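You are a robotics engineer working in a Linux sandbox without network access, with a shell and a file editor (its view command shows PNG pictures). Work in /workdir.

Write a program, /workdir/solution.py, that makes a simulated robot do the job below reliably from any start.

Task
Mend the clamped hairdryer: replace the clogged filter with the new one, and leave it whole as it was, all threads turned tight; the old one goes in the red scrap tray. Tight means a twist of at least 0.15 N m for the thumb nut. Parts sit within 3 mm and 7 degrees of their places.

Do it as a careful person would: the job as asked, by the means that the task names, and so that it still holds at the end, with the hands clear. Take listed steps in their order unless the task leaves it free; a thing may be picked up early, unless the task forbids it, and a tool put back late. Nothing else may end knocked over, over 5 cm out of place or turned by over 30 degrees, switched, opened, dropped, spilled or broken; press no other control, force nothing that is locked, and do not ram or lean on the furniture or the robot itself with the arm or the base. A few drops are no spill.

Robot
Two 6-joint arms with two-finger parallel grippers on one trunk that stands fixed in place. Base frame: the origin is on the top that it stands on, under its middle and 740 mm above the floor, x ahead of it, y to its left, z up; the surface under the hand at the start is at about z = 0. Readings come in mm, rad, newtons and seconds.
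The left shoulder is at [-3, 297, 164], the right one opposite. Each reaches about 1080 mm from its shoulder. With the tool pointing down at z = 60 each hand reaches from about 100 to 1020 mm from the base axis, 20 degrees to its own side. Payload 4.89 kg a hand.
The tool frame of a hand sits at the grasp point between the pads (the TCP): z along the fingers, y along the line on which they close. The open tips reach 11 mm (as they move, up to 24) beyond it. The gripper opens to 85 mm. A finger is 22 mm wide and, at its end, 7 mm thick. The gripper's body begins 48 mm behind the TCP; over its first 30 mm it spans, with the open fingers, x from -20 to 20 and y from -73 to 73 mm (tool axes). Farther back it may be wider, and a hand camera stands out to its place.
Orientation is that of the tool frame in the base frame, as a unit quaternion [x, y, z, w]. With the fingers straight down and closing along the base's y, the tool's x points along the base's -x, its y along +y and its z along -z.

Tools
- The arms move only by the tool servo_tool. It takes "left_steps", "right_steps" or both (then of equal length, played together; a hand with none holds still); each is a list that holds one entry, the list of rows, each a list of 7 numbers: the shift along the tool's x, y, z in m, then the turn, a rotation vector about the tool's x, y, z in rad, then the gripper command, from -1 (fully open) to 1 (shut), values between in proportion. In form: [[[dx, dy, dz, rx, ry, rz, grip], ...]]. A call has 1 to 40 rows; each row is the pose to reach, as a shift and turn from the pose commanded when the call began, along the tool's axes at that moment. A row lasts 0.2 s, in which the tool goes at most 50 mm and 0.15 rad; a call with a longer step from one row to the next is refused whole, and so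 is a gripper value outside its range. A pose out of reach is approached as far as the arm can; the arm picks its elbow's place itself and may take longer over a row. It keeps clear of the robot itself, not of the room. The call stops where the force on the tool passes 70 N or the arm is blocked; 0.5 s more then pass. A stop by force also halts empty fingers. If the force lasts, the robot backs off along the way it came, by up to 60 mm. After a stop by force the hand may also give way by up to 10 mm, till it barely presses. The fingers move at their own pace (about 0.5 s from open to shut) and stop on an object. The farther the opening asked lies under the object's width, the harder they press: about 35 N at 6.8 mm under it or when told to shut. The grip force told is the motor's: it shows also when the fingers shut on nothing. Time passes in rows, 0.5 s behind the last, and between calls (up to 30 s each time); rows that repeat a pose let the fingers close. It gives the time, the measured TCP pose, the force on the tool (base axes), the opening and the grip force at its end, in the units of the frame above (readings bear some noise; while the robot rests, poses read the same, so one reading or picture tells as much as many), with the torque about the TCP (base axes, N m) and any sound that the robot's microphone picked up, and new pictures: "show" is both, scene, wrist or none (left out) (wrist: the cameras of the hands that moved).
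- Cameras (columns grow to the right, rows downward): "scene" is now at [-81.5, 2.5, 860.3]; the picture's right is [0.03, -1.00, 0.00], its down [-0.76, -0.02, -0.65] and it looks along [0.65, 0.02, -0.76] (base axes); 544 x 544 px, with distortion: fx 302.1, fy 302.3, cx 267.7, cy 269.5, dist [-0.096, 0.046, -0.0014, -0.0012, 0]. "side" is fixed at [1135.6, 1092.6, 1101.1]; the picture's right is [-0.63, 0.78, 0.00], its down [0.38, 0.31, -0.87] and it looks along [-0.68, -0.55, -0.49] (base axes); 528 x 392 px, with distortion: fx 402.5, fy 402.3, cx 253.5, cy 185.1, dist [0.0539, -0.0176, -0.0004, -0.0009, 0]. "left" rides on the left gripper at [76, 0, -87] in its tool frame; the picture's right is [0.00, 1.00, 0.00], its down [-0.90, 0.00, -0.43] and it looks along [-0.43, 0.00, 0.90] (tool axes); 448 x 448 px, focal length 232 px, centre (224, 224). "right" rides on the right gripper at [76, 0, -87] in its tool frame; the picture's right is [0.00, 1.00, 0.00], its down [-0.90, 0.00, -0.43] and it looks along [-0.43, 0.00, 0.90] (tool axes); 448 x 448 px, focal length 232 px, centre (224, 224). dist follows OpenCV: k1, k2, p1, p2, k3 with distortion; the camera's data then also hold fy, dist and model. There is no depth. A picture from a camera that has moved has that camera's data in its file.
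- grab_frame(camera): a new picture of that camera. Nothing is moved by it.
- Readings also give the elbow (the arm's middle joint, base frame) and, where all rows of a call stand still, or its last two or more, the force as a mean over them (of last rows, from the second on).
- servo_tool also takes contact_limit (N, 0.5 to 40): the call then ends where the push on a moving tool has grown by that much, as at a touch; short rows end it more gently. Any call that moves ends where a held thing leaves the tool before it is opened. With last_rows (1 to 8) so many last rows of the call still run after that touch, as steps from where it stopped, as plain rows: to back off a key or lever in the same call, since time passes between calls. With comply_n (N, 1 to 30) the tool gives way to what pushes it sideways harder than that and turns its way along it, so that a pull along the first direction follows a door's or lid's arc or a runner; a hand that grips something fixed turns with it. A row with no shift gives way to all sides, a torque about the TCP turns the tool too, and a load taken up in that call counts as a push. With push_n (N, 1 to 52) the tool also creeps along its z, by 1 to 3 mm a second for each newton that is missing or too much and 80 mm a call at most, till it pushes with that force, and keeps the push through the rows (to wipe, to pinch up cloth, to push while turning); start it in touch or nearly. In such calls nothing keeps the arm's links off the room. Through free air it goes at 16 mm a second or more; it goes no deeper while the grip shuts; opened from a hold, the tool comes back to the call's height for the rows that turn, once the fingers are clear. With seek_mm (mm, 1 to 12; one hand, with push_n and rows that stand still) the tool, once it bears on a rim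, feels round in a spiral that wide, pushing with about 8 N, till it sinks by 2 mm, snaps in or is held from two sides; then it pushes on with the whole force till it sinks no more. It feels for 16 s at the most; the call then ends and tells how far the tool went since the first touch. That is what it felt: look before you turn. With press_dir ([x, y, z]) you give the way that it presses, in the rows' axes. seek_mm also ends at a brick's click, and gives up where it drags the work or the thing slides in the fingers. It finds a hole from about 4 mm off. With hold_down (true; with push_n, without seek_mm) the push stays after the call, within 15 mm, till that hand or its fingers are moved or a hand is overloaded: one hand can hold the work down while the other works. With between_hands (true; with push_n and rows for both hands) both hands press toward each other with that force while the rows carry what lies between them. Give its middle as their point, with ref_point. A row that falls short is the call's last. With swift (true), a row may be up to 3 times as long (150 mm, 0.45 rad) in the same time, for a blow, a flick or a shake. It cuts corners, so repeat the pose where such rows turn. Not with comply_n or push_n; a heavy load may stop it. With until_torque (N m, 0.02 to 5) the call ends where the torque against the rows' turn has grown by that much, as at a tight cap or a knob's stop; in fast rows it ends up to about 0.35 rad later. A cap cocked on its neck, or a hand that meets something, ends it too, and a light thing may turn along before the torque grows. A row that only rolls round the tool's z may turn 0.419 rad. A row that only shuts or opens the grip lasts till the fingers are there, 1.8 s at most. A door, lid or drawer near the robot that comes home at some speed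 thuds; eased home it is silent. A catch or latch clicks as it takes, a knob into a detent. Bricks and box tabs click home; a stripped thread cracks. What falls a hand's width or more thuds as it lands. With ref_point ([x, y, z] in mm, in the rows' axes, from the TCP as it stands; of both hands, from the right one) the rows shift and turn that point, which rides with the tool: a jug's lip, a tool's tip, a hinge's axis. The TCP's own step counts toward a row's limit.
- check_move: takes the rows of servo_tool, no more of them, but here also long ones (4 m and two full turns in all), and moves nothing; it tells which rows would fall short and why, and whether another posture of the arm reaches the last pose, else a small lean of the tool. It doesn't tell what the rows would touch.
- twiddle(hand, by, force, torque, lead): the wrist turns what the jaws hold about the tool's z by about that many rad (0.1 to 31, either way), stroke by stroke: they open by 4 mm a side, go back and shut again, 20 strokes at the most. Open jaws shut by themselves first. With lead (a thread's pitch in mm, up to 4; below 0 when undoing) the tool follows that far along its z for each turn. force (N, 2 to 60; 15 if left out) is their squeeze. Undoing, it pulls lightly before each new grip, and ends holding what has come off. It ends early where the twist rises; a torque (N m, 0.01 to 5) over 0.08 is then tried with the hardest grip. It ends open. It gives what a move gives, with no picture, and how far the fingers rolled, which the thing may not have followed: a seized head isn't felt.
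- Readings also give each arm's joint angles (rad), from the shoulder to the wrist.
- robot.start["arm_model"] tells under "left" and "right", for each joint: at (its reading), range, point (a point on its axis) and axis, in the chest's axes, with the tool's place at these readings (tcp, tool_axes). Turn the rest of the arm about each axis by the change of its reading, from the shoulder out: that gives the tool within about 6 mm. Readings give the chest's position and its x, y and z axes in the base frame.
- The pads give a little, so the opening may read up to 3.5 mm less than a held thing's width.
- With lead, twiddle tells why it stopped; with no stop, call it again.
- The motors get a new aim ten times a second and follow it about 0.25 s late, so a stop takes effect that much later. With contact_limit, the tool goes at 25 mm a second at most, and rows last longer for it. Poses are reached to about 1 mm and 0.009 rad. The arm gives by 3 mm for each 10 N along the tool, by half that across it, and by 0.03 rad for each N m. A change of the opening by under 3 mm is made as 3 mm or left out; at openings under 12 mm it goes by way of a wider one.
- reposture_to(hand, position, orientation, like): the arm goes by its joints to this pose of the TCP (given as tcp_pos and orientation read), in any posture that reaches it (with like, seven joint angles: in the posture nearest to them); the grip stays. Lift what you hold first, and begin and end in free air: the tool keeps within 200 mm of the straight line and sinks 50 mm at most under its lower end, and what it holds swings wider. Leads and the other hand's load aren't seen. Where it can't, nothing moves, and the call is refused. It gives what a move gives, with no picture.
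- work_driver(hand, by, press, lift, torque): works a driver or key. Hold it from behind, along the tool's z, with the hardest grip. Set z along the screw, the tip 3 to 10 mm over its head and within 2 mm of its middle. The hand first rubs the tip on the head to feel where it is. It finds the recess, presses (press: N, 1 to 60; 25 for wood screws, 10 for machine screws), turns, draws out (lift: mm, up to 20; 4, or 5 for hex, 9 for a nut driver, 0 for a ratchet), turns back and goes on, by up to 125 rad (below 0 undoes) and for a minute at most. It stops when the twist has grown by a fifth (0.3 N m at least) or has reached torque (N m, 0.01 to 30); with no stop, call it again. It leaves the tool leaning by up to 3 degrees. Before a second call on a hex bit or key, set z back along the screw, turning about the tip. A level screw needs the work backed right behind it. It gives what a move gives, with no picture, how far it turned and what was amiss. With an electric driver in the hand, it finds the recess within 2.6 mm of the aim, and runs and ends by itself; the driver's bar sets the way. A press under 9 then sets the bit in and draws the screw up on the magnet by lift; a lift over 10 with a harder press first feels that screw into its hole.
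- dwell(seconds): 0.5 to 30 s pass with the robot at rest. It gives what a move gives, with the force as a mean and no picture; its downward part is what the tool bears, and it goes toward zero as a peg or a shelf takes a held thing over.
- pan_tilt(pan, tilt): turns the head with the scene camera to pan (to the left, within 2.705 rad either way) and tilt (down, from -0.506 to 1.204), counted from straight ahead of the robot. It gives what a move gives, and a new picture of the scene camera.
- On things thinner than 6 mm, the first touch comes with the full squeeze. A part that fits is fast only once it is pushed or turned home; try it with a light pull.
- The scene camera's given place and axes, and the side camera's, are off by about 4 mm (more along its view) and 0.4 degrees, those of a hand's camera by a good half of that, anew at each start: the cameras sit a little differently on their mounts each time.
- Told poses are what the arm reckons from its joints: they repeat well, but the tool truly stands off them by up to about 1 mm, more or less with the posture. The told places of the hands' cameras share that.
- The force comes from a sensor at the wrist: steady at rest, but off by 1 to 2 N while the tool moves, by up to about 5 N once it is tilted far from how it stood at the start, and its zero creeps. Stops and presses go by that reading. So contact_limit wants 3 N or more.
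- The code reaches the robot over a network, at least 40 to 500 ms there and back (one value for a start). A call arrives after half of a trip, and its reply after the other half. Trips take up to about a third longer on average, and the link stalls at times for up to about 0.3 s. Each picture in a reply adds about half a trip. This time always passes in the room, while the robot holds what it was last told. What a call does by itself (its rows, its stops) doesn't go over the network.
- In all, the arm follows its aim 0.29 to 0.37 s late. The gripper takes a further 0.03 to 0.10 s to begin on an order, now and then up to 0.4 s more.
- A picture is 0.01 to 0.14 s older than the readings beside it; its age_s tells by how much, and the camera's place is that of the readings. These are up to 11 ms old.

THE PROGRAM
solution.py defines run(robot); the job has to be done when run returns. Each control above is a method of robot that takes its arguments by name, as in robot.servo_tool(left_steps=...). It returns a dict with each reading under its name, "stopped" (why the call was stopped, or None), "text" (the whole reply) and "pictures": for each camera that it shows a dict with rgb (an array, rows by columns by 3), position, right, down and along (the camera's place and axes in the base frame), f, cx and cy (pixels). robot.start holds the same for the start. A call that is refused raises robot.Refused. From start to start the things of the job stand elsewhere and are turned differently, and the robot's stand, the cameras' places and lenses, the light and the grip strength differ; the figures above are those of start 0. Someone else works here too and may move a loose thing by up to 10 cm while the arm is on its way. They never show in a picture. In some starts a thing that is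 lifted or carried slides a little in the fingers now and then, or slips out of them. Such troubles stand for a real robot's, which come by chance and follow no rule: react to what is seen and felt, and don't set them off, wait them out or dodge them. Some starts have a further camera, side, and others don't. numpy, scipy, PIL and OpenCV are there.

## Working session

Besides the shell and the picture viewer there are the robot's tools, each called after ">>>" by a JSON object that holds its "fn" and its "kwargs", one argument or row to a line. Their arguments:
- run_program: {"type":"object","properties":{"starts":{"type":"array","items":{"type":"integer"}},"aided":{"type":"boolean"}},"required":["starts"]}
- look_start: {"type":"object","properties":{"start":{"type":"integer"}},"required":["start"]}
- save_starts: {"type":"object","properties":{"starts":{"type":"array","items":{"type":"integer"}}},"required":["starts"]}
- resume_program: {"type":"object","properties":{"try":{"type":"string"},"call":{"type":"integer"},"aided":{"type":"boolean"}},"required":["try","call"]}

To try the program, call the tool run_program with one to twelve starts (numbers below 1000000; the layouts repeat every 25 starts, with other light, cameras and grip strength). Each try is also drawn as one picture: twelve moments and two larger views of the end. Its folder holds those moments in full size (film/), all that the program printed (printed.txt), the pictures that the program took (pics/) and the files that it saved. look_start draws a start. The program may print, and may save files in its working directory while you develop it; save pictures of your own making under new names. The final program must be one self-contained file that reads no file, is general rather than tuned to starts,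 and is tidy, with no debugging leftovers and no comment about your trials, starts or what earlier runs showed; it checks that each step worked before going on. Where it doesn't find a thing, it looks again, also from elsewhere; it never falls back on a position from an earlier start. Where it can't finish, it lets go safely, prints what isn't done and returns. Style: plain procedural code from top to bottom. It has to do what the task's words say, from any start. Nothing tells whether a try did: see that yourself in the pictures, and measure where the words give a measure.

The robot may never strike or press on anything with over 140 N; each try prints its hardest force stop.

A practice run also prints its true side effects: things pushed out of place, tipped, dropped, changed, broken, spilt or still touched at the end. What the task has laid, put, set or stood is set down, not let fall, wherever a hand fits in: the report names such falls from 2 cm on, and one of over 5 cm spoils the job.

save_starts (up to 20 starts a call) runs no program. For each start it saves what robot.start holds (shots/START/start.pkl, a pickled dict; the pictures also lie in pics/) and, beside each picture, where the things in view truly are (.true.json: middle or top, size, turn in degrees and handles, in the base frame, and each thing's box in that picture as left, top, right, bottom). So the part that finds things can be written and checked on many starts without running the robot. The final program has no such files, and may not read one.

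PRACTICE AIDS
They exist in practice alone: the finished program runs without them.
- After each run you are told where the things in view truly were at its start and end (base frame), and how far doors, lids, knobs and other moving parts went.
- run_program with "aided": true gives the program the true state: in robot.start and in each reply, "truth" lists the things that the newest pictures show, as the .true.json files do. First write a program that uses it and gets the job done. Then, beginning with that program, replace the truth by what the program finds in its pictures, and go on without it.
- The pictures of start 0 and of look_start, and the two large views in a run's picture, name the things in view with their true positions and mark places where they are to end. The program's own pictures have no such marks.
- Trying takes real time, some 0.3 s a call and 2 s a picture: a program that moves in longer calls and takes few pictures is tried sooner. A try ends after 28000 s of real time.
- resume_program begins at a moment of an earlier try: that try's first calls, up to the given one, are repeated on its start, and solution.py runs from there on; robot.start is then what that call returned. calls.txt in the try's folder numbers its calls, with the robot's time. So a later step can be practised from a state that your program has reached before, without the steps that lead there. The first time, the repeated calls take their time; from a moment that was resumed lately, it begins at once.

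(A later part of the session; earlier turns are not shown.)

```bash
cd /workdir && cat src/c_survey.py src/d_motion.py src/e_find.py
```

```text
# ---------------------------------------------------------------- the table in pictures

def clearance(mask):
    """How far each cell of a plan's mask lies inside it."""
    return CELL * cv2.distanceTransform(np.pad(mask, 1).astype(np.uint8), cv2.DIST_L2, 5)[1:-1, 1:-1]


def patches(mask, least, most=np.inf):
    """The connected patches of a plan's mask whose area lies between two bounds."""
    _, labels, sizes, _ = cv2.connectedComponentsWithStats(mask.astype(np.uint8), connectivity=4)
    areas = sizes[:, cv2.CC_STAT_AREA] * CELL ** 2
    return [labels == k for k in range(1, len(areas)) if least < areas[k] < most]


def hull(mask):
    corners = cv2.convexHull(cv2.findNonZero(mask.astype(np.uint8)))
    return cv2.fillConvexPoly(np.zeros(mask.shape, np.uint8), corners, 1) > 0


def plan_values(plan, places, points):
    """What a plan, laid out on these places, holds at some points."""
    cells = np.round((points[..., :2] - places[0, 0, :2]) / CELL).astype(int)
    cells = np.clip(cells, 0, np.array(plan.shape) - 1)
    return plan[cells[..., 0], cells[..., 1]]


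def bare_table(rgb, grey):
    """The cells of a plan that show the empty table top."""
    lightness, _, warmth = tones(cv2.GaussianBlur(rgb, (0, 0), 1.2), grey)
    slope = sum(cv2.Sobel(tone, -1, k, 1 - k, scale=1 / 8) ** 2 for tone in (lightness, warmth) for k in (0, 1))
    smooth = (slope < 0.025 ** 2) & (abs(lightness) < 0.6) & (abs(warmth) < 0.17)
    wide = np.any([np.zeros_like(smooth)] + patches(clearance(smooth) > 12, 40000), axis=0)
    return smooth & (clearance(~wide) < 16)


def read_leaflet(table, places, axis):
    """The foot of the leaflet's board: a long line with free table beyond it and none before it."""
    middles = grid((axis[0] - 190, axis[1]), (130, 180), 9).reshape(-1, 1, 3)
    before, beyond = grid((-36, 0), (27, 216), 27).reshape(-1, 3), grid((12, 0), (0, 180), 18).reshape(-1, 3)
    found = []
    for yaw in np.arange(-0.5, 0.51, 0.05):
        free = [plan_values(table, places, middles + spin(yaw).apply(strip)).mean(axis=1) for strip in (before, beyond)]
        scores = free[1] - 2 * free[0]
        found.append(SimpleNamespace(middle=middles[scores.argmax(), 0], yaw=yaw, score=scores.max()))
    return max(found, key=lambda foot: foot.score)


def read_layout(view):
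    """The table and the rough places of the things on it, from the head camera; None if any is missing."""
    places = grid((480, 0), (400, 800), CELL)
    rgb = colours(view, places)
    grey = np.median(colours(view, grid((530, 0), (130, 480), 10)), axis=(0, 1))
    _, redness, warmth = tones(rgb, grey)
    table = bare_table(rgb, grey)
    if table.sum() * CELL ** 2 < 150000:
        return None
    top = hull(table)

    red = clearance(cv2.morphologyEx((top & (redness > 0.3)).astype(np.uint8), cv2.MORPH_CLOSE, np.ones((7, 7))))
    dryer = places[(redness > 0.25) & (clearance(red < 48) > 70) & (clearance(~top) < 100)]
    spares = [places[patch].mean(axis=0) for patch in patches(warmth < -0.35, 1200, 5000)
              if clearance(top)[patch].min() > 20]
    if red.max() < 52 or len(dryer) * CELL ** 2 < 1500 or not spares:
        return None
    axis = np.median(dryer, axis=0)
    axis = (axis + (view.eye - axis) * HANDLE_HEIGHT / view.eye[2])[:2]
    return SimpleNamespace(
        places=places, room=clearance(table), inland=clearance(top), axis=axis,
        scrap=places[red > red.max() - 6].mean(axis=0), spare=min(spares, key=lambda place: distance(place, axis)),
        leaflet=read_leaflet(table, places, axis))


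def read_tray(view, kind, guess, half):
    """A tray's middle and turn, from its rim near a guess; None if it doesn't show."""
    x, y, z = *(TRAY_HALF - 1), TRAY_RIMS[kind]
    rim = join([line((-x + 18, side * y, z), (x - 18, side * y, z), 10) for side in (-1, 1)]
               + [line((side * x, -y + 18, z), (side * x, y - 18, z), 8) for side in (-1, 1)])
    places = grid(guess, half, 3.0)
    redness, lightness = (tones(colours(view, places + TRAY_FLOOR * UP), view.grey)[k] for k in (1, 0))
    places = places[redness > 0.25] if kind == "scrap" else places[(lightness > 0) | (redness < -0.25)]
    if len(places) == 0:
        return None
    place, _, yaw = max(((*best_place(view, turned(rim, spin(yaw)), places), yaw)
                         for yaw in np.arange(-np.pi / 2, np.pi / 2, 0.06)), key=lambda found: found[1])

    def score(offsets):
        return edge_score(view, turned(rim, spin(yaw + offsets[3])), place + offsets[:3])[0]

    offsets = climb(score, (1, 1, 0, 0.02))
    return SimpleNamespace(middle=place + offsets[:3], yaw=yaw + offsets[3]) if score(offsets) > 0.4 else None


def read_handle(views, axis):
    """The direction from the dryer's axis in which all views show its red handle."""
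    yaws = np.arange(0, 2 * np.pi, 0.03)
    points = np.array([*axis, 0]) + np.stack([arc(radius, HANDLE_HEIGHT + 10, yaws)[0] for radius in (50, 65, 80)])
    red = np.mean([tones(colours(view, points), view.grey)[1] > 0.3 for view in views], axis=(0, 1))
    return np.angle(np.sum(red ** 4 * np.exp(1j * yaws)))


# ---------------------------------------------------------------- moving

def command(job, control, **arguments):
    """Call a control of the robot, keep its readings, and tell why it stopped early, if it did."""
    job.state = getattr(job.robot, control)(**arguments)
    return job.state["stopped"]


def servo(job, hand, rows, **options):
    return command(job, "servo_tool", **{hand + "_steps": [np.asarray(rows, float).tolist()]}, **options)


def look(job, hand):
    return make_view(job.robot.grab_frame(camera=hand)["pictures"][hand], job.mounts[hand], job.greys.get(hand))


def tool_pose(job, hand):
    return np.array(job.state[hand + "_tcp_pos"], float), Rotation.from_quat(job.state[hand + "_orientation"])


def attitude(yaw, lean):
    """Fingers down, turned about the vertical, then leaned so that the hand's camera rises."""
    return spin(yaw) * FINGERS_DOWN * Rotation.from_rotvec([0, lean, 0])


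def tool_angles(job, hand):
    """The hand's yaw, counted on past half a turn as the wrist is wound, and its lean."""
    joints = job.state[hand + "_joint angles"]
    wound = SIDE[hand] * (joints[6] - joints[0])
    turn = tool_pose(job, hand)[1]
    x, y, _ = turn.apply([0, 1, 0])
    yaw = wound + wrap(np.arctan2(-x, y) - wound)
    return yaw, (attitude(yaw, 0).inv() * turn).as_rotvec()[1]


def grip_value(opening):
    return 1 - 2 * opening / 85


def tip_reach(opening):
    """How far the fingertips stand beyond the TCP."""
    return np.interp(opening, [10, 27, 40, 52, 60, 70, 85], [24.2, 23.7, 22.5, 20.6, 18.8, 16.0, 10.9])


def stroke(job, hand, place, yaw, lean, step, **options):
    """One call's worth of the straight way to a pose; tells why it stopped and whether that was all the way."""
    start, turn = tool_pose(job, hand)
    start_yaw = tool_angles(job, hand)[0]
    slant, end_slant = (attitude(start_yaw, 0).inv() * turn).as_rotvec(), np.array([0, lean, 0])
    angle = np.hypot(yaw - start_yaw, np.linalg.norm(end_slant - slant))
    count = int(max(np.linalg.norm(place - start) / step, angle / 0.14)) + 1
    rows = []
    for share in np.arange(1, count + 1)[:40 if angle < 2.5 else 18] / count:
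        aim = attitude(start_yaw + share * (yaw - start_yaw), 0) * Rotation.from_rotvec(slant + share * (end_slant - slant))
        rows.append([*turn.apply(share * (place - start) / 1000, inverse=True), *(turn.inv() * aim).as_rotvec(),
                     grip_value(job.openings[hand])])
    return servo(job, hand, rows, **options), len(rows) == count


def move(job, hand, place, yaw=0.0, lean=0.0, step=35.0, touch=None):
    """Move the tool straight to a pose. With a touch in newtons, tell whether such a push ended the move."""
    place = np.asarray(place, float)
    options = {"contact_limit": touch} if touch else {}
    for _ in range(12):
        stopped, last = stroke(job, hand, place, yaw, lean, step, **options)
        if stopped and "left the tool" in stopped:
            if job.held and hand == job.hand:
                check_hold(job)
        elif stopped and touch:
            return True
        elif stopped:
            raise Mishap(f"the {hand} hand was stopped: {stopped}")
        elif last:
            break
    reached, turn = tool_pose(job, hand)
    if np.linalg.norm(reached - place) > 5 or (turn.inv() * attitude(yaw, lean)).magnitude() > 0.08:
        raise Mishap(f"the {hand} hand did not reach its aim")
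    return False


def settle(job, hand, place, yaw=0.0, lean=0.0):
    """Take out what a move leaves of its way."""
    for _ in range(3):
        if np.linalg.norm(tool_pose(job, hand)[0] - place) > 0.3:
            move(job, hand, place, yaw, lean)


def set_fingers(job, hand, opening, rows=2):
    """Open or shut the fingers to a width, gradually if over many rows."""
    widths = np.linspace(job.openings[hand], opening, rows)[1:]
    job.openings[hand] = opening
    servo(job, hand, [[0, 0, 0, 0, 0, 0, grip_value(width)] for width in [*widths, opening]])


def rise(job, hand):
    """Draw the hand back along its fingers, then up to the height at which it passes over the dryer."""
    place, turn = tool_pose(job, hand)
    yaw, lean = tool_angles(job, hand)
    if place[2] > TRAVEL_HEIGHT - 5:
        return
    if abs(lean) > 0.1:
        place = place - 110 * turn.apply(UP)
        move(job, hand, place, yaw, lean, step=15)
    elif job.held:
        place = place + min(45, TRAVEL_HEIGHT - place[2]) * UP
        move(job, hand, place, yaw, lean, step=6)
    if place[2] < TRAVEL_HEIGHT - 5:
        move(job, hand, [*place[:2], TRAVEL_HEIGHT], yaw, lean, step=25)


def rest(job, hand):
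    """Take a hand out of the way, high up on its own side."""
    rise(job, hand)
    aside = max(290, SIDE[hand] * job.axis[1] + 270)
    place = np.array([job.axis[0], SIDE[hand] * aside, 390])
    if np.linalg.norm(tool_pose(job, hand)[0] - place) > 20:
        move(job, hand, place)


def travel(job, hand, place, yaw=0.0, lean=0.0, height=TRAVEL_HEIGHT):
    """Bring a hand over a place, above everything on the table, with the other hand out of its way."""
    if hand != job.hand:
        rest(job, "left" if hand == "right" else "right")
        job.hand = hand
    rise(job, hand)
    move(job, hand, [*place[:2], height], yaw, lean, step=30 if job.held else 45)


def swing(hand, place):
    """The turn of the arm's first joint when its wrist is over a place; below zero it is outward."""
    ahead, left, _ = np.moveaxis(place - SHOULDERS[hand], -1, 0)
    return np.arctan2(-SIDE[hand] * left, ahead) - np.arcsin(np.minimum(133 / np.hypot(ahead, left), 1))


def within_reach(hand, place, height=TRAVEL_HEIGHT):
    """A place for the hand, drawn in so far that the elbow stays bent and the upper arm high."""
    shoulder = SHOULDERS[hand]
    farthest = np.hypot(100 + np.sqrt(STRETCH ** 2 - (height + 242 - shoulder[2]) ** 2), 133)
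    return shoulder[:2] + (place[:2] - shoulder[:2]) * min(1, farthest / distance(place, shoulder))


def look_from(job, hand, place, yaw=0.0, height=TRAVEL_HEIGHT):
    travel(job, hand, within_reach(hand, place, height), yaw, height=height)
    return look(job, hand)


# ---------------------------------------------------------------- finding things

def survey(job):
    """Find the table and the things on it with the head camera, looking again if something is hidden."""
    picture = job.state["pictures"]["scene"]
    for pan, down in ((0.0, 0.85), (0.25, 0.95), (-0.25, 0.75), (None, None)):
        layout = read_layout(make_view(picture))
        if layout:
            break
        if pan is None:
            raise Trouble("the dryer, the scrap tray and the new filter are not all in sight")
        for hand, side in SIDE.items():
            move(job, hand, [400, side * 340, 480])
        command(job, "pan_tilt", pan=pan, tilt=down)
        picture = job.state["pictures"]["scene"]
    job.layout, job.axis = layout, layout.axis
    job.poses[NEW] = make_pose(layout.spare + (TRAY_FLOOR + PARTS[NEW].height / 2) * UP)
    job.trays = {"scrap": SimpleNamespace(middle=layout.scrap, yaw=0.0), "spares": SimpleNamespace(middle=layout.spare, yaw=0.0)}


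def spot_nut(job, hand):
    """Find the nut on the dryer from above, and note the table's colour in this hand's camera."""
    for shift in ((20, 0), (70, -70), (70, 70), (0, -110), (0, 110)):
        view = look_from(job, hand, job.axis + shift, height=300)
        places = grid(view.eye + (40, 0, 0), (120, 260), 10)
        view.grey = np.median(colours(view, places[plan_values(job.layout.room, job.layout.places, places) > 15]), axis=0)
        job.greys[hand] = view.grey
        for nut in guess_poses(view, NUT, job.axis, 88, [PARTS[NUT].seat], [UPRIGHT])[:3]:
            cover = make_pose(nut.middle - 22 * UP)
            if nut.score > 0.45 and looks_like(view, COVER, cover):
                return nut.middle[:2]
    raise Trouble("the thumb nut is not in sight on the dryer")


def calibrate(job, hand):
    """Work out from several views of the nut where the dryer's axis is and how the hand's camera sits."""
    face = join([circle(radius) for radius in PARTS[NUT].rings])
    for _ in range(3):
        top = np.array([*spot_nut(job, hand), NUT_TOP])
        sightings = []
        for shift, yaw, height in (((0, 0), 0, 300), ((0, 0), 1.57, 240), ((50, 60), 0, 240), ((50, -60), 0, 240),
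                                   ((0, 0), -1.57, 240), ((0, 0), 0, 218)):
            view = look_from(job, hand, top[:2] + shift, yaw, height)
            place, score = centre_edges(view, face, top, 14)
            if score > 0.45:
                sightings.append((view, project(view, place)))

        def misfit(guess):
            errors = [project(camera_pose(view.picture, guess[:6]), guess[6:]) - pixel for view, pixel in sightings]
            return np.concatenate([np.ravel(errors) / 0.2, guess[:3] / 3, guess[3:6] / 0.005, [(guess[8] - NUT_TOP) / 0.4]])

        fit = least_squares(misfit, np.array([0, 0, 0, 0, 0, 0, *top]))
        if len(sightings) >= 5 and abs(fit.fun).max() < 5:
            job.mounts[hand], job.axis = fit.x[:6], fit.x[6:8]
            job.handle = read_handle([view for view, _ in sightings], job.axis)
            return
    raise Trouble(f"the {hand} camera's views of the thumb nut do not agree")


def note_trays(job, view, place):
    """Measure anew the trays that stand near a place."""
    for kind, tray in job.trays.items():
        if distance(tray.middle, place) < 200:
            job.trays[kind] = read_tray(view, kind, tray.middle, 111) or tray


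def on_dryer(job, pose):
    return distance(pose.middle, job.axis) < 45 and pose.middle[2] > 145


def on_stud(job, pose):
    return on_dryer(job, pose) and distance(pose.middle, job.axis) < 3 and tilt(pose.turn) < 0.12


def home_pose(job, name):
    return make_pose([*job.axis, PARTS[name].seat + PARTS[name].height / 2])


def at_home(job, name, pose):
    return on_stud(job, pose) and abs(pose.middle[2] - home_pose(job, name).middle[2]) < 2.2


def in_tray(job, kind, place, margin=0.0):
    tray = job.trays[kind]
    return outside_rectangle(into_frame(place, tray.middle, tray.yaw), TRAY_HALF) < -margin


def off_plate(job, points):
    return outside_rectangle(into_frame(points, job.axis, job.handle)[..., :2] - PLATE_MIDDLE, PLATE_HALF)


def laid(job, name, pose, slack):
    """A pose that is within a slack of resting squarely on what is under it, made exactly so."""
    lean, hinge = tilt(pose.turn), np.cross(UP, pose.turn.apply(UP))
    square = np.pi / 2 * np.round(lean / (np.pi / 2))
    turn = Rotation.from_rotvec((square - lean) * hinge / max(np.linalg.norm(hinge), 1e-9)) * pose.turn
    if on_dryer(job, pose):
        floor = PARTS[name].seat
    elif any(in_tray(job, kind, pose.middle) for kind in job.trays):
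        floor = TRAY_FLOOR
    else:
        floor = PLATE_TOP if off_plate(job, pose.middle) < 0 else 0.0
    height = floor + rest_height(name, turn)
    if abs(square - lean) < slack and abs(height - pose.middle[2]) < 24 * slack:
        return make_pose([*pose.middle[:2], height], turn, pose.score)
    return make_pose(pose.middle, turn, pose.score) if on_stud(job, pose) else pose


def hand_for(job, place):
    return "left" if place[1] > job.axis[1] else "right"


def in_plain_sight(job, middle, eye):
    """Whether the line from an eye to a place on the table keeps well clear of the dryer."""
    return middle[2] > 145 or dryer_gap(job, np.linspace(middle, eye, 20)[3:]).min() > 12


def view_from_aside(job, hand, middle, views):
    """A further picture of a place, from where it is not hidden and apart from the given views."""
    back = np.array([76.0, 0.0])  # from the TCP to the hand's camera
    shifts = [-back, (0, 0)] + [point[:2] for radius in (65, 130) for point in circle(radius, count=8)[0]]
    eyes = [np.array([*within_reach(hand, middle[:2] + shift + back) - back, TRAVEL_HEIGHT + 87]) for shift in shifts]
    eyes = [eye for eye in eyes if all(distance(eye, view.eye) > 55 for view in views)]
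    return look_from(job, hand, max(eyes, key=lambda eye: in_plain_sight(job, middle, eye))[:2] + back)


def confirm(job, name, views, pose):
    """Fit a guess to the pictures; None unless it is this part, clearly seen."""
    pose = refine(views, name, pose)
    if name != COVER and tilt(pose.turn) > np.pi / 2:
        pose.turn = pose.turn * Rotation.from_rotvec([np.pi, 0, 0])
    if pose.score < 0.45 or not any(looks_like(view, name, pose) for view in views):
        return None
    if name in (OLD, SCREEN):
        lift = (PARTS[name].height - PARTS[SCREEN].height) / 2 * pose.turn.apply(UP)
        hub = turned(circle(PARTS[SCREEN].rings[2], PARTS[SCREEN].height / 2), pose.turn)
        has_hub = np.mean([edge_score(view, hub, pose.middle + lift)[0] for view in views]) > 0.35
        if tilt(pose.turn) < 1 and has_hub != (name == SCREEN):
            return None
    return pose


def sight(job, hand, name, middle, half, floors):
    """Look down on a place for a part that rests at one of these heights; make sure from a second side."""
    first = look_from(job, hand, middle)
    others = [pose.middle for other, pose in job.poses.items() if other != name and not on_dryer(job, pose)]
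    for askew in (False, True):
        guesses = guess_poses(first, name, middle, half, floors[:1] if askew else floors, resting_turns(name, askew))
        guesses = [guess for guess in guesses if guess.score > (0.4 if askew else 0.5)
                   and leaflet_gap(job, guess.middle) > -10 and all(distance(guess.middle, place) > 20 for place in others)]
        for _ in range(3):
            if not guesses:
                break
            place = guesses[0].middle
            views = [first] if in_plain_sight(job, place, first.eye) else []
            while len(views) < 2:
                views.append(view_from_aside(job, hand, place, views))
            rivals = [confirm(job, name, views, guess) for guess in
                      [guess for guess in guesses if distance(guess.middle, place) < 20][:6]]
            if any(rivals):
                pose = max(filter(None, rivals), key=lambda rival: rival.score)
                pose.views = views
                return pose
            guesses = [guess for guess in guesses if distance(guess.middle, place) >= 20]
    return None


def find(job, name, hand):
    """Find a part: where it was last, else on the dryer with this hand, else all over the table."""
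    last, seat = job.poses[name].middle, PARTS[name].seat
    pose = None
    if distance(last, job.axis) < 70 and last[2] > 145:
        pose = sight(job, hand, name, job.axis, 44, np.arange(seat, STUD_TOP + 4, 8))
    layout = job.layout
    places = grid(job.axis + (60, 0), (400, 700), 200).reshape(-1, 3)
    places = [place for place in places if plan_values(layout.inland, layout.places, place - (90, 0, 0)) > 0
              and leaflet_gap(job, place) > 0 and swing(hand_for(job, place), place) > -0.75]
    for place in [last] + sorted(places, key=lambda place: distance(place, last)):
        pose = pose or sight(job, hand_for(job, place), name, place, 132, [TRAY_FLOOR - 1])
    if pose is None:
        raise Trouble(f"the {name} is nowhere in sight")
    job.poses[name] = pose
    return pose
```

```bash
cd /workdir && cat src/f_grasp.py src/g_steps.py; cat dev.py; cat ed.py lg.sh dv.py
```

```text
# ---------------------------------------------------------------- room for the hand

def dryer_gap(job, points):
    """How far points keep from the dryer and its clamp."""
    local = into_frame(points, job.axis, job.handle)
    gaps = []
    for start, end, radius in DRYER_RODS:
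        way = np.subtract(end, start)
        share = np.clip((local - start) @ way / (way @ way), 0, 1)
        gaps.append(np.linalg.norm(local - start - share[..., None] * way, axis=-1) - radius)
    return np.min(gaps, axis=0)


def leaflet_gap(job, points):
    """How far points keep from the leaflet, whose board leans back toward the robot."""
    foot = job.layout.leaflet
    ahead, across, height = np.moveaxis(into_frame(points, foot.middle, foot.yaw), -1, 0)
    off_board = ahead * np.cos(LEAFLET_LEAN) + height * np.sin(LEAFLET_LEAN)
    return np.max([off_board, height - LEAFLET_HEIGHT, abs(across) - 320], axis=0)


def gap(job, name, points):
    """How far points keep from everything but one part."""
    height = points[..., 2]
    gaps = [height, dryer_gap(job, points), leaflet_gap(job, points), np.maximum(off_plate(job, points), height - PLATE_TOP)]
    for kind, tray in job.trays.items():
        rim = outside_rectangle(into_frame(points, tray.middle, tray.yaw), TRAY_HALF)
        gaps += [np.maximum(rim, height - TRAY_FLOOR), np.maximum(abs(rim + 2) - 3, height - TRAY_RIMS[kind])]
    for other, pose in job.poses.items():
        if other != name and not on_dryer(job, pose):
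            top = pose.middle[2] + rest_height(other, pose.turn)
            gaps.append(np.maximum(distance(points, pose.middle) - PARTS[other].radius - 2, height - top))
    return np.min(gaps, axis=0)


def hand_balls(hand, place, turn, opening, width):
    """Middles and radii of balls that fill the hand, its camera and its wrist, as the fingers shut to a width."""
    tip, side = tip_reach(width), opening / 2
    finger = [(x, side + 3.5, tip - 3.5, 3.5) for x in (-7.5, 0, 7.5)] + [(x, side + 5, tip - 14, 6) for x in (-5, 5)]
    finger += [(0, side + 9, tip - 30, 12), (0, side + 14, -30, 16), (0, 53, -63, 20), (0, 20, -63, 20)]
    balls = np.array(finger + [(x, -y, z, radius) for x, y, z, radius in finger] + [
        (0, 0, -110, 42), (0, 0, -170, 46), (0, 0, -242, 62), (76, 0, -87, 28), (45, 0, -105, 28)])
    middles = place + turn.apply(balls[:, :3])
    wrist, arm = middles[-3], spin(-SIDE[hand] * swing(hand, middles[-3]))
    outward = arm.apply([0, SIDE[hand], 0])
    housing = wrist + 100 * SIDE[hand] * np.cross(outward, turn.apply(UP))
    return np.vstack([middles, housing, housing + 127 * outward]), np.append(balls[:, 3], [62, 62])


def righting_lean(name, axis):
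    """The hand's lean that stands a part, with this axis in the tool frame, most nearly upright; and the tilt left."""
    choices = []
    for sense in (1,) if name == COVER else (1, -1):
        needed = np.arctan2(sense * axis[0], -sense * axis[2])
        lean = np.clip(needed, -0.4, 1.0) if abs(needed) > 0.12 else 0.0
        choices.append((lean, abs(needed - lean)))
    return min(choices, key=lambda choice: choice[1])


def plan_grasps(job, hand, name, pose):
    """The ways to take a part across its rim with room for the hand, the plainest first."""
    part, axis = PARTS[name], pose.turn.apply(UP)
    width = min(2 * part.radius, part.shut + 8) if name not in FOAM else part.shut
    if on_stud(job, pose):
        return [SimpleNamespace(place=pose.middle + part.reach * UP, yaw=0.0, lean=0.0, opening=2 * part.radius + 14, cost=0)]
    level = np.hypot(axis[0], axis[1]) < 0.12
    if level:
        yaws, middle = np.arange(-np.pi, np.pi, np.pi / 12), pose.middle
    else:
        yaws, middle = wrap(np.arctan2(axis[1], axis[0]) + np.array([0, np.pi])), pose.middle - 2.5 * UP
    grasps = []
    for yaw in yaws:
        for lean in (0.0, -0.25, 0.25, -0.5, 0.5, 0.75, 1.0):
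            turn = attitude(yaw, lean)
            ahead = turn.apply(UP)
            way_out = np.vstack([-np.outer([0, 15, 35, 70, 110], ahead), np.outer([40, 80, 120], UP) - 110 * ahead])
            cost = 6 * abs(lean) + 0.4 * abs(yaw) + 5 * righting_lean(name, turn.apply(axis, inverse=True))[1]
            for back, spare in ((0, 14), (0, 8), (3, 14), (3, 8), (6, 8)):
                place, opening = middle - (part.reach + back) * ahead, 2 * part.radius + spare
                balls, radii = hand_balls(hand, place, turn, opening, width)
                room = (gap(job, name, balls + way_out[:, None]) - radii).min()
                wound = SIDE[hand] * yaw + swing(hand, balls[-2])
                if room > -5 and abs(wound) < 2.95 and np.linalg.norm(balls[-1] - SHOULDERS[hand]) < STRETCH + 20:
                    grasps.append(SimpleNamespace(place=place, yaw=yaw, lean=lean, opening=opening,
                                                  cost=cost + 0.4 * back - 0.1 * spare + 5 * max(0, 1 - room)))
    return sorted(grasps, key=lambda grasp: grasp.cost)


def parking_costs(job, hand, name):
    """The free places on a hand's side of the table, and how awkward each is to reach."""
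    layout = job.layout
    places = layout.places[layout.room > 45]
    places = places[(SIDE[hand] * (places[:, 1] - job.axis[1]) > 0) & (dryer_gap(job, places + HANDLE_HEIGHT * UP) > 100)
                    & (into_frame(places, layout.leaflet.middle, layout.leaflet.yaw)[:, 0] > 30) & (leaflet_gap(job, places) > 90)]
    for kind in job.trays:
        places = places[~in_tray(job, kind, places, -55)]
    for other, pose in job.poses.items():
        places = places if other == name else places[distance(places, pose.middle) > 95]
    cramped = np.maximum(0, 90 - plan_values(layout.room, layout.places, places))
    brink = np.maximum(0, 130 - plan_values(layout.inland, layout.places, places))
    outward = np.maximum(0, -0.2 - swing(hand, places))
    return places, 0.4 * distance(places, job.axis) + 3 * (cramped + brink) + 1000 * outward


def parking_place(job, hand, name):
    places, costs = parking_costs(job, hand, name)
    if len(places) == 0:
        raise Trouble(f"there is no free place for the {name}")
    return places[costs.argmin()]


def roomier_hand(job):
    """The hand on whose side three parts are set aside more easily."""
    def awkwardness(hand):
        places, costs = parking_costs(job, hand, NUT)
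        for _ in range(2):
            if len(places):
                apart = distance(places, places[costs.argmin()]) > 95
                places, costs = places[apart], costs[apart]
        return costs.min(initial=np.inf)

    return min(SIDE, key=awkwardness)


# ---------------------------------------------------------------- taking and putting

def held_pose(job, view=None):
    """Where the held part is: as it was taken or, given a view, as that shows it."""
    place, turn = tool_pose(job, job.hand)
    name = job.held.name
    pose = make_pose(place + turn.apply(job.held.middle), turn * job.held.turn)
    if view is None:
        return pose
    squeeze = job.state[job.hand + "_width"] / (2 * PARTS[name].radius) if name in FOAM else 1.0
    scale = turn.as_matrix() @ np.diag([1, squeeze, 1]) @ turn.as_matrix().T
    points, tangents = outline(name, pose, view.eye)
    edges = points @ scale, tangents @ scale
    shifts = np.stack(np.meshgrid(np.arange(-10, 10.1), [-1, 0, 1], np.arange(-4, 12.1)), axis=-1).reshape(-1, 3)
    middle, score = best_place(view, edges, pose.middle + turn.apply(shifts))
    level, level_score = centre_edges(view, edges, pose.middle, 2.4)
    if level_score > score - 0.08:
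        middle, score = level, level_score
    return make_pose(middle, pose.turn, score)


def check_hold(job):
    """Make sure that the part is still between the fingers, and note where it fell if not."""
    name = job.held.name
    if name in FOAM:
        view = look(job, job.hand)
        pose = held_pose(job, view)
        holds = pose.score > 0.3 and looks_like(view, name, pose)
    else:
        holds = job.state[job.hand + "_width"] > PARTS[name].shut + 3
    if not holds:
        job.poses[name], job.held = held_pose(job), None
        raise Mishap("it slipped out of the fingers")


def choose_grasp(job, hand, name, pose):
    """The plainest grasp or, after the fingers have met something, another."""
    grasps = plan_grasps(job, hand, name, pose)
    if not grasps:
        raise Trouble(f"the hand has no room to take the {name} where it lies")
    return grasps[min(7 * job.bumps, len(grasps) - 1)]


def approach(job, hand, grasp, from_above):
    """Bring the open hand in line with a grasp, a little short of it."""
    ahead = attitude(grasp.yaw, grasp.lean).apply(UP)
    job.openings[hand] = grasp.opening
    if from_above:
        entry = grasp.place - 110 * ahead
        travel(job, hand, entry, grasp.yaw, grasp.lean)
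        if entry[2] < TRAVEL_HEIGHT:
            move(job, hand, entry, grasp.yaw, grasp.lean, step=25)
    move(job, hand, grasp.place - 40 * ahead, grasp.yaw, grasp.lean, step=15)


def reach_for(job, hand, name, pose):
    """Put the open fingers round a part, and tell its pose as seen from close by."""
    views = pose.views
    if not on_dryer(job, pose):
        note_trays(job, views[0], pose.middle)
    pose = laid(job, name, pose, 0.1 if on_dryer(job, pose) else 0.22)
    first = choose_grasp(job, hand, name, pose)
    approach(job, hand, first, True)

    view = look(job, hand)
    pose = recentre(view, name, pose, 6)
    if pose.score < 0.3:
        raise Mishap("it is no longer where it was seen")
    pose = recentre(view, name, laid(job, name, refine([view, *views], name, pose), 0.1), 2.4)
    grasp = choose_grasp(job, hand, name, pose)
    approach(job, hand, grasp, abs(grasp.yaw - first.yaw) + abs(grasp.lean - first.lean) > 0.3)
    if not move(job, hand, grasp.place, grasp.yaw, grasp.lean, step=4, touch=5):
        settle(job, hand, grasp.place, grasp.yaw, grasp.lean)
        return pose
    place, turn = tool_pose(job, hand)
    if np.linalg.norm(place - grasp.place) > 2.5:
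        job.bumps += 1
        raise Mishap("the fingers met something on the way")
    move(job, hand, place - 1.5 * turn.apply(UP), grasp.yaw, grasp.lean)
    return pose


def note_held(job, hand, name, pose):
    place, turn = tool_pose(job, hand)
    middle = turn.apply(pose.middle - place, inverse=True) * (1, 0, 1)
    job.held = SimpleNamespace(name=name, middle=middle, turn=turn.inv() * pose.turn)


def pick(job, hand, name, pose):
    """Take a part and lift it clear."""
    pose = reach_for(job, hand, name, pose)
    if recentre(look(job, hand), name, pose, 3).score < 0.25:
        raise Mishap("it is no longer where it was seen")
    if name in FOAM:
        set_fingers(job, hand, PARTS[name].shut, rows=16)
        command(job, "dwell", seconds=1.5)
    else:
        set_fingers(job, hand, PARTS[name].shut)
    note_held(job, hand, name, pose)
    job.bumps = 0
    rise(job, hand)
    check_hold(job)


def release(job):
    """Open the fingers where they are and draw the hand back a little."""
    name, hand = job.held.name, job.hand
    job.poses[name], job.held = held_pose(job), None
    set_fingers(job, hand, 2 * PARTS[name].radius + 12, rows=4)
    place, turn = tool_pose(job, hand)
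    move(job, hand, place - 35 * turn.apply(UP), *tool_angles(job, hand), step=8)


def set_down(job, place):
    """Stand the held part down as nearly upright as the hand can lean; tell whether it is then seen flat there."""
    name, hand = job.held.name, job.hand
    lean, _ = righting_lean(name, job.held.turn.apply(UP))
    turn = attitude(0, lean)
    aim = place + rest_height(name, turn * job.held.turn) * UP - turn.apply(job.held.middle)
    travel(job, hand, aim, 0, lean)
    move(job, hand, aim + 20 * UP, 0, lean, step=25)
    check_hold(job)
    move(job, hand, aim - 3 * UP, 0, lean, step=1.5, touch=3)
    release(job)
    pose = recentre(look(job, hand), name, make_pose(place + PARTS[name].height / 2 * UP), 4)
    return lean == 0 and pose.score > 0.5


def let_go(job):
    """Leave the working hand empty and clear of the work."""
    for _ in range(2):
        try:
            if job.held:
                check_hold(job)
                rise(job, job.hand)
                set_down(job, parking_place(job, job.hand, job.held.name))
            elif job.hand:
                rise(job, job.hand)
            return
        except Mishap as mishap:
            print(f"While letting go: {mishap}.")


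def put_on_stud(job):
    """Thread the held part onto the stud and lower it as far as it goes."""
    name, hand = job.held.name, job.hand
    part = PARTS[name]
    view = look_from(job, hand, job.axis + (55, 0))
    stud, score = centre_edges(view, circle(STUD_RADIUS), np.array([*job.axis, STUD_TOP]), 3.2)
    pose = held_pose(job, view)
    if pose.score < 0.3:
        raise Mishap("it does not sit straight between the fingers")
    offset = pose.middle - tool_pose(job, hand)[0]
    middle = np.array([*stud[:2], STUD_TOP + part.height / 2]) if score > 0.3 else np.array([*job.axis, STUD_TOP + part.height / 2])
    over = middle + 4 * UP - offset
    seated = np.array([*over[:2], part.seat + part.height / 2 - offset[2]])
    travel(job, hand, over)
    move(job, hand, over, step=8)
    settle(job, hand, over)
    move(job, hand, seated - 2 * UP, step=1.5, touch=3)
    if tool_pose(job, hand)[0][2] > seated[2] + 3:
        servo(job, hand, [[0, 0, 0, 0, 0, 0, grip_value(job.openings[hand])]] * 5,
              push_n=3 if name in FOAM else 6, seek_mm=5)
    if tool_pose(job, hand)[0][2] > seated[2] + (7.3 if name == NUT else 5):
        raise Mishap("its hole did not find the stud")


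def is_square(job):
    """Whether the held part stands upright in a hand whose fingers point down."""
    return job.held.turn.apply(UP)[2] < -0.99


# ---------------------------------------------------------------- the thumb nut

def turn_nut(job, hand, way):
    """Turn the nut on (way 1) or off (way -1) for a while; tell why the turning ended."""
    job.held = None
    stopped = command(job, "twiddle", hand=hand, by=31 * way, force=20, lead=1.0 * way, torque=0.3 if way > 0 else 0.6)
    width = job.state[hand + "_width"]
    if width < 2 * PARTS[NUT].radius + 2 and width > PARTS[NUT].shut + 3:
        job.openings[hand] = PARTS[NUT].shut
        note_held(job, hand, NUT, make_pose(tool_pose(job, hand)[0] - PARTS[NUT].reach * UP))
    else:
        job.openings[hand] = 2 * PARTS[NUT].radius + 14
    return stopped or ""


def resists(job, hand):
    """Try the nut with a firm grip and a slow turn: does it bear a twist of 0.22 N m?"""
    set_fingers(job, hand, PARTS[NUT].shut)
    grip = grip_value(job.openings[hand])
    stopped = servo(job, hand, [[0, 0, 0, 0, 0, 0.012 * k, grip] for k in range(1, 41)], until_torque=0.22)
    set_fingers(job, hand, 2 * PARTS[NUT].radius + 14)
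    return bool(stopped)


# ---------------------------------------------------------------- the steps
# Each looks for its part, returns True if it is where it belongs, and otherwise brings it nearer to that.

def set_aside(job, name):
    pose = find(job, name, job.main)
    if not on_dryer(job, pose) and tilt(pose.turn) < 0.22 and not in_tray(job, "scrap", pose.middle):
        return True
    if name == NUT and on_stud(job, pose):
        reach_for(job, job.main, NUT, pose)
        turn_nut(job, job.main, -1)
        if not job.held:
            return False
    else:
        pick(job, job.main if on_dryer(job, pose) else hand_for(job, pose.middle), name, pose)
    return set_down(job, parking_place(job, job.hand, name))


def scrap(job, name):
    pose = find(job, name, "left")
    if not on_dryer(job, pose):
        note_trays(job, pose.views[0], pose.middle)
        if in_tray(job, "scrap", pose.middle, 24) and pose.middle[2] < 22:
            return True
    hand = "left" if on_dryer(job, pose) else hand_for(job, pose.middle)
    pick(job, hand, name, pose)
    if hand == "left":
        note_trays(job, look_from(job, hand, job.trays["scrap"].middle + (60, 0, 0)), job.trays["scrap"].middle)
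        return set_down(job, job.trays["scrap"].middle + TRAY_FLOOR * UP)
    if is_square(job):
        # The right arm cannot reach down into the scrap tray, so it hands the filter over by way of the stud.
        put_on_stud(job)
        release(job)
    else:
        set_down(job, parking_place(job, hand, name))
    return False


def fit(job, name):
    pose = find(job, name, job.hand)
    if at_home(job, name, pose):
        return True
    pick(job, job.hand if on_dryer(job, pose) else hand_for(job, pose.middle), name, pose)
    if is_square(job):
        put_on_stud(job)
        release(job)
    else:
        set_down(job, parking_place(job, job.hand, name))
    return False


def screw_on(job, name):
    pose = find(job, name, job.hand)
    hand = job.hand if on_dryer(job, pose) else hand_for(job, pose.middle)
    if on_stud(job, pose):
        reach_for(job, hand, name, pose)
        if job.nut_stopped and at_home(job, name, pose):
            job.nut_stopped = resists(job, hand)
            return job.nut_stopped
        if job.nut_stopped:
            turn_nut(job, hand, -1)
            job.nut_stopped = False
            if job.held:
                raise Mishap("it jammed before it was home")
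            return False
    else:
        pick(job, hand, name, pose)
        if not is_square(job):
            set_down(job, parking_place(job, hand, name))
            return False
        put_on_stud(job)
        job.poses[name] = held_pose(job)
    job.nut_stopped = "twist" in turn_nut(job, hand, 1)
    return False


def persist(job, step, name):
    """Repeat a step until it finds its work done."""
    job.bumps = 0
    for _ in range(20):
        try:
            if step(job, name):
                return
        except Mishap as mishap:
            print(f"The {name}: {mishap}. Trying again.")
            let_go(job)
    raise Trouble(f"the {name} would not go where it belongs")


STEPS = (
    ("undo the thumb nut", set_aside, NUT),
    ("take off the intake cover", set_aside, COVER),
    ("take off the lint screen", set_aside, SCREEN),
    ("put the clogged filter in the scrap tray", scrap, OLD),
    ("fit the new filter", fit, NEW),
    ("refit the lint screen", fit, SCREEN),
    ("refit the intake cover", fit, COVER),
    ("screw the thumb nut tight", screw_on, NUT),
)


def run(robot):
    job = SimpleNamespace(
        robot=robot, state=robot.start, hand=None, held=None, nut_stopped=False, bumps=0, poses={}, greys={},
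        mounts={hand: np.zeros(6) for hand in SIDE}, openings={hand: 85.0 for hand in SIDE})
    to_do = list(STEPS)
    try:
        survey(job)
        for hand in SIDE:
            calibrate(job, hand)
            place = job.trays["scrap" if hand == "left" else "spares"].middle
            note_trays(job, look_from(job, hand, place + (60, 0, 0)), place)
        job.poses.update({name: home_pose(job, name) for name in (NUT, COVER, SCREEN, OLD)})
        job.main = roomier_hand(job)
        while to_do:
            persist(job, *to_do[0][1:])
            to_do.pop(0)
    except (Mishap, Trouble, robot.Refused) as trouble:
        print(f"Stopped: {trouble}.")
    try:
        let_go(job)
        if job.hand:
            rest(job, job.hand)
    except (Mishap, Trouble, robot.Refused) as trouble:
        print(f"The hands could not be drawn clear: {trouble}.")
    print("Not done: " + "; ".join(step[0] for step in to_do) + "." if to_do else "The hairdryer is mended.")


# ======== development hooks
import pickle as _pk, time as _tm, traceback as _tb
np.set_printoptions(precision=1, suppress=True, linewidth=200)
_D = SimpleNamespace(pics=[], f=None, truth=None, job=None)
def _log(*a):
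    if _D.f is None: _D.f = open('dev.txt', 'w')
    print('%6.1f' % (_D.job.state['time'] if _D.job else 0), *a, file=_D.f, flush=True)
def _tru(name):
    for t in _D.truth or []:
        if t['name'] == name: return t
def _err(name, pose):
    t = _tru(name)
    s = '%s tilt %.1f sc %.2f' % (pose.middle, np.degrees(tilt(pose.turn)), pose.score)
    return s + (' ERR %s ttilt %s' % (pose.middle - t['centre'], t['tilt']) if t and 'centre' in t else '')
def look(job, hand):
    r = job.robot.grab_frame(camera=hand); _D.truth = r.get('truth'); _D.job = job
    p = r['pictures'][hand]
    _D.pics.append(dict(cam=hand, pic=p, mount=job.mounts[hand], grey=job.greys.get(hand), truth=_D.truth, t=job.state['time'],
                        tcp=job.state[hand + '_tcp_pos'], ori=job.state[hand + '_orientation'], w=job.state[hand + '_width'], held=job.held and job.held.name))
    return make_view(p, job.mounts[hand], job.greys.get(hand))
def _wrap(name, after):
    f = globals()[name]
    def g(*a, **k):
        r = f(*a, **k); after(r, *a, **k); return r
    globals()[name] = g
def _cmd(r, job, control, **k):
    _D.job = job; job.calls = getattr(job, 'calls', 0) + 1
    if r or control == 'twiddle' or 'seek_mm' in k or 'until_torque' in k:
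        h = k.get('hand') or ('left' if 'left_steps' in k else 'right'); s = job.state
        _log('   ', control, h, np.array(s[h + '_tcp_pos']), 'F', s[h + '_wrist_force'], 'T', s[h + '_torque'], 'w', s[h + '_width'], s[h + '_grip_force'], 'seek' * ('seek_mm' in k), (r or '')[:90])
_wrap('command', _cmd)
_wrap('find', lambda r, job, name, hand: _log('find', name, 'pic', len(_D.pics) - 1, _err(name, r)))
_wrap('confirm', lambda r, job, name, views, pose: r is None and _log('  reject', name, 'pic', len(_D.pics) - 1, _err(name, pose)))
_wrap('held_pose', lambda r, job, view=None: view is not None and _log('  held', job.held.name, 'pic', len(_D.pics) - 1, 'slide', r.middle - held_pose(job).middle, 'w', job.state[job.hand + '_width'], job.state[job.hand + '_grip_force'], _err(job.held.name, r)))
_wrap('centre_edges', lambda r, view, edges, guess, half: half == 3.2 and _log('  stud', r[0], 'off', r[0] - guess, '%.2f' % r[1]))
_wrap('calibrate', lambda r, job, hand: _log('cal', hand, job.mounts[hand][:3], np.degrees(job.mounts[hand][3:]), job.axis, 'handle %.0f' % np.degrees(job.handle), (_tru('clamped hairdryer') or {}).get('yaw'), (_tru(NUT) or {}).get('centre')))
_wrap('read_tray', lambda r, view, kind, guess, half: _log('  tray', kind, r and (r.middle[:2], round(np.degrees(r.yaw))), [(t.get('centre'), t['yaw']) for t in _D.truth or [] if kind in t['name']]))
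_wrap('plan_grasps', lambda r, job, hand, name, pose: _log('  grasps', hand, len(r), r and 'yaw %.2f lean %.2f open %.0f z %.1f cost %.1f' % (r[0].yaw, r[0].lean, r[0].opening, r[0].place[2], r[0].cost)))
_wrap('recentre', lambda r, view, name, pose, half: _log('  recheck', half, name, 'pic', len(_D.pics) - 1, r.middle - pose.middle, _err(name, r)))
_wrap('parking_place', lambda r, job, hand, name: _log('  park', hand, r, 'swing %.2f' % swing(hand, r)))
_print = print
def print(*a, **k):
    if 'file' not in k and _D.job: _log('PRINT', *a)
    _print(*a, **k)
_run = run
def run(robot):
    t0 = _tm.time()
    try: _run(robot)
    except Exception: _print(_tb.format_exc()[-900:])
    _print('pics', len(_D.pics), 'real %.0f cpu %.0f' % (_tm.time() - t0, _tm.process_time()), 'sim %.0f' % _D.job.state['time'])
    _pk.dump(_D.pics, open('pics.pkl', 'wb'))
import re
def sub(f,old,new,cnt=1):
    p='src/'+f+'.py' if not f.endswith('.py') else f; s=open(p).read()
    assert s.count(old)>=1,(f,old[:60]); open(p,'w').write(s.replace(old,new) if cnt==0 else s.replace(old,new,cnt))
def fn(f,name,new):
    """replace a whole top-level function"""
    p='src/'+f+'.py'; s=open(p).read()
    m=re.search(r'^def '+name+r'\(.*?(?=^\S|\Z)',s[0:],re.S|re.M) if False else None
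    i=s.index('\ndef '+name+'(')+1; m=re.search(r'\n\n\n(?=\S)',s[i:]); j=i+m.end() if m else len(s)
    new=new.strip('\n'); open(p,'w').write(s[:i]+((new+('\n\n\n' if m else '\n')) if new else '')+s[j:])
#!/bin/sh
# compact dev log
sed -e 's/stopped in row [0-9]* ([a-z]* hand): //' -e 's/the force on the tool changed by as much as was asked.*/TOUCH/' -e 's/servo_tool/sv/' -e 's/ T \[[^]]*\]//' -e 's/  */ /g' -e 's/\[ /[/g' -e 's/ \]/]/g' -e 's/thumb nut/nut/;s/intake cover/cover/;s/lint screen/screen/;s/clogged filter/old/;s/new filter/new/' runs/$1/dev.txt | cut -c1-${2:-150}
import pickle,sys,time
from final import *
from mont import mont
np.set_printoptions(precision=2,suppress=True,linewidth=200)
def P(run): return pickle.load(open(f'runs/{run}/pics.pkl','rb'))
def V(e): return make_view(e['pic'],e['mount'],e['grey'])
def T(e,name):
    for t in e['truth'] or []:
        if t['name']==name: return t
def crop(e,c,half=45,out=300):
    v=V(e); uv=project(v,np.array(c,float)); s=np.linalg.norm(project(v,np.array(c,float)+half*v.axes[:,0])-uv)
    k=out/(2*s); M=np.array([[k,0,out/2-k*uv[0]],[0,k,out/2-k*uv[1]]])
    im=cv2.warpAffine(e['pic']['rgb'][...,::-1].copy(),M,(out,out),flags=cv2.INTER_CUBIC)
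    return im,(lambda X:(project(v,X)@M[:,:2].T+M[:,2]))
def show(run,idx,cols=4,scale=0.8):
    p=P(run); mont([p[i]['pic']['rgb'][...,::-1].copy() for i in idx],'v/a.png',cols,scale,labels=['%d t=%.0f'%(i,p[i]['t']) for i in idx])
```

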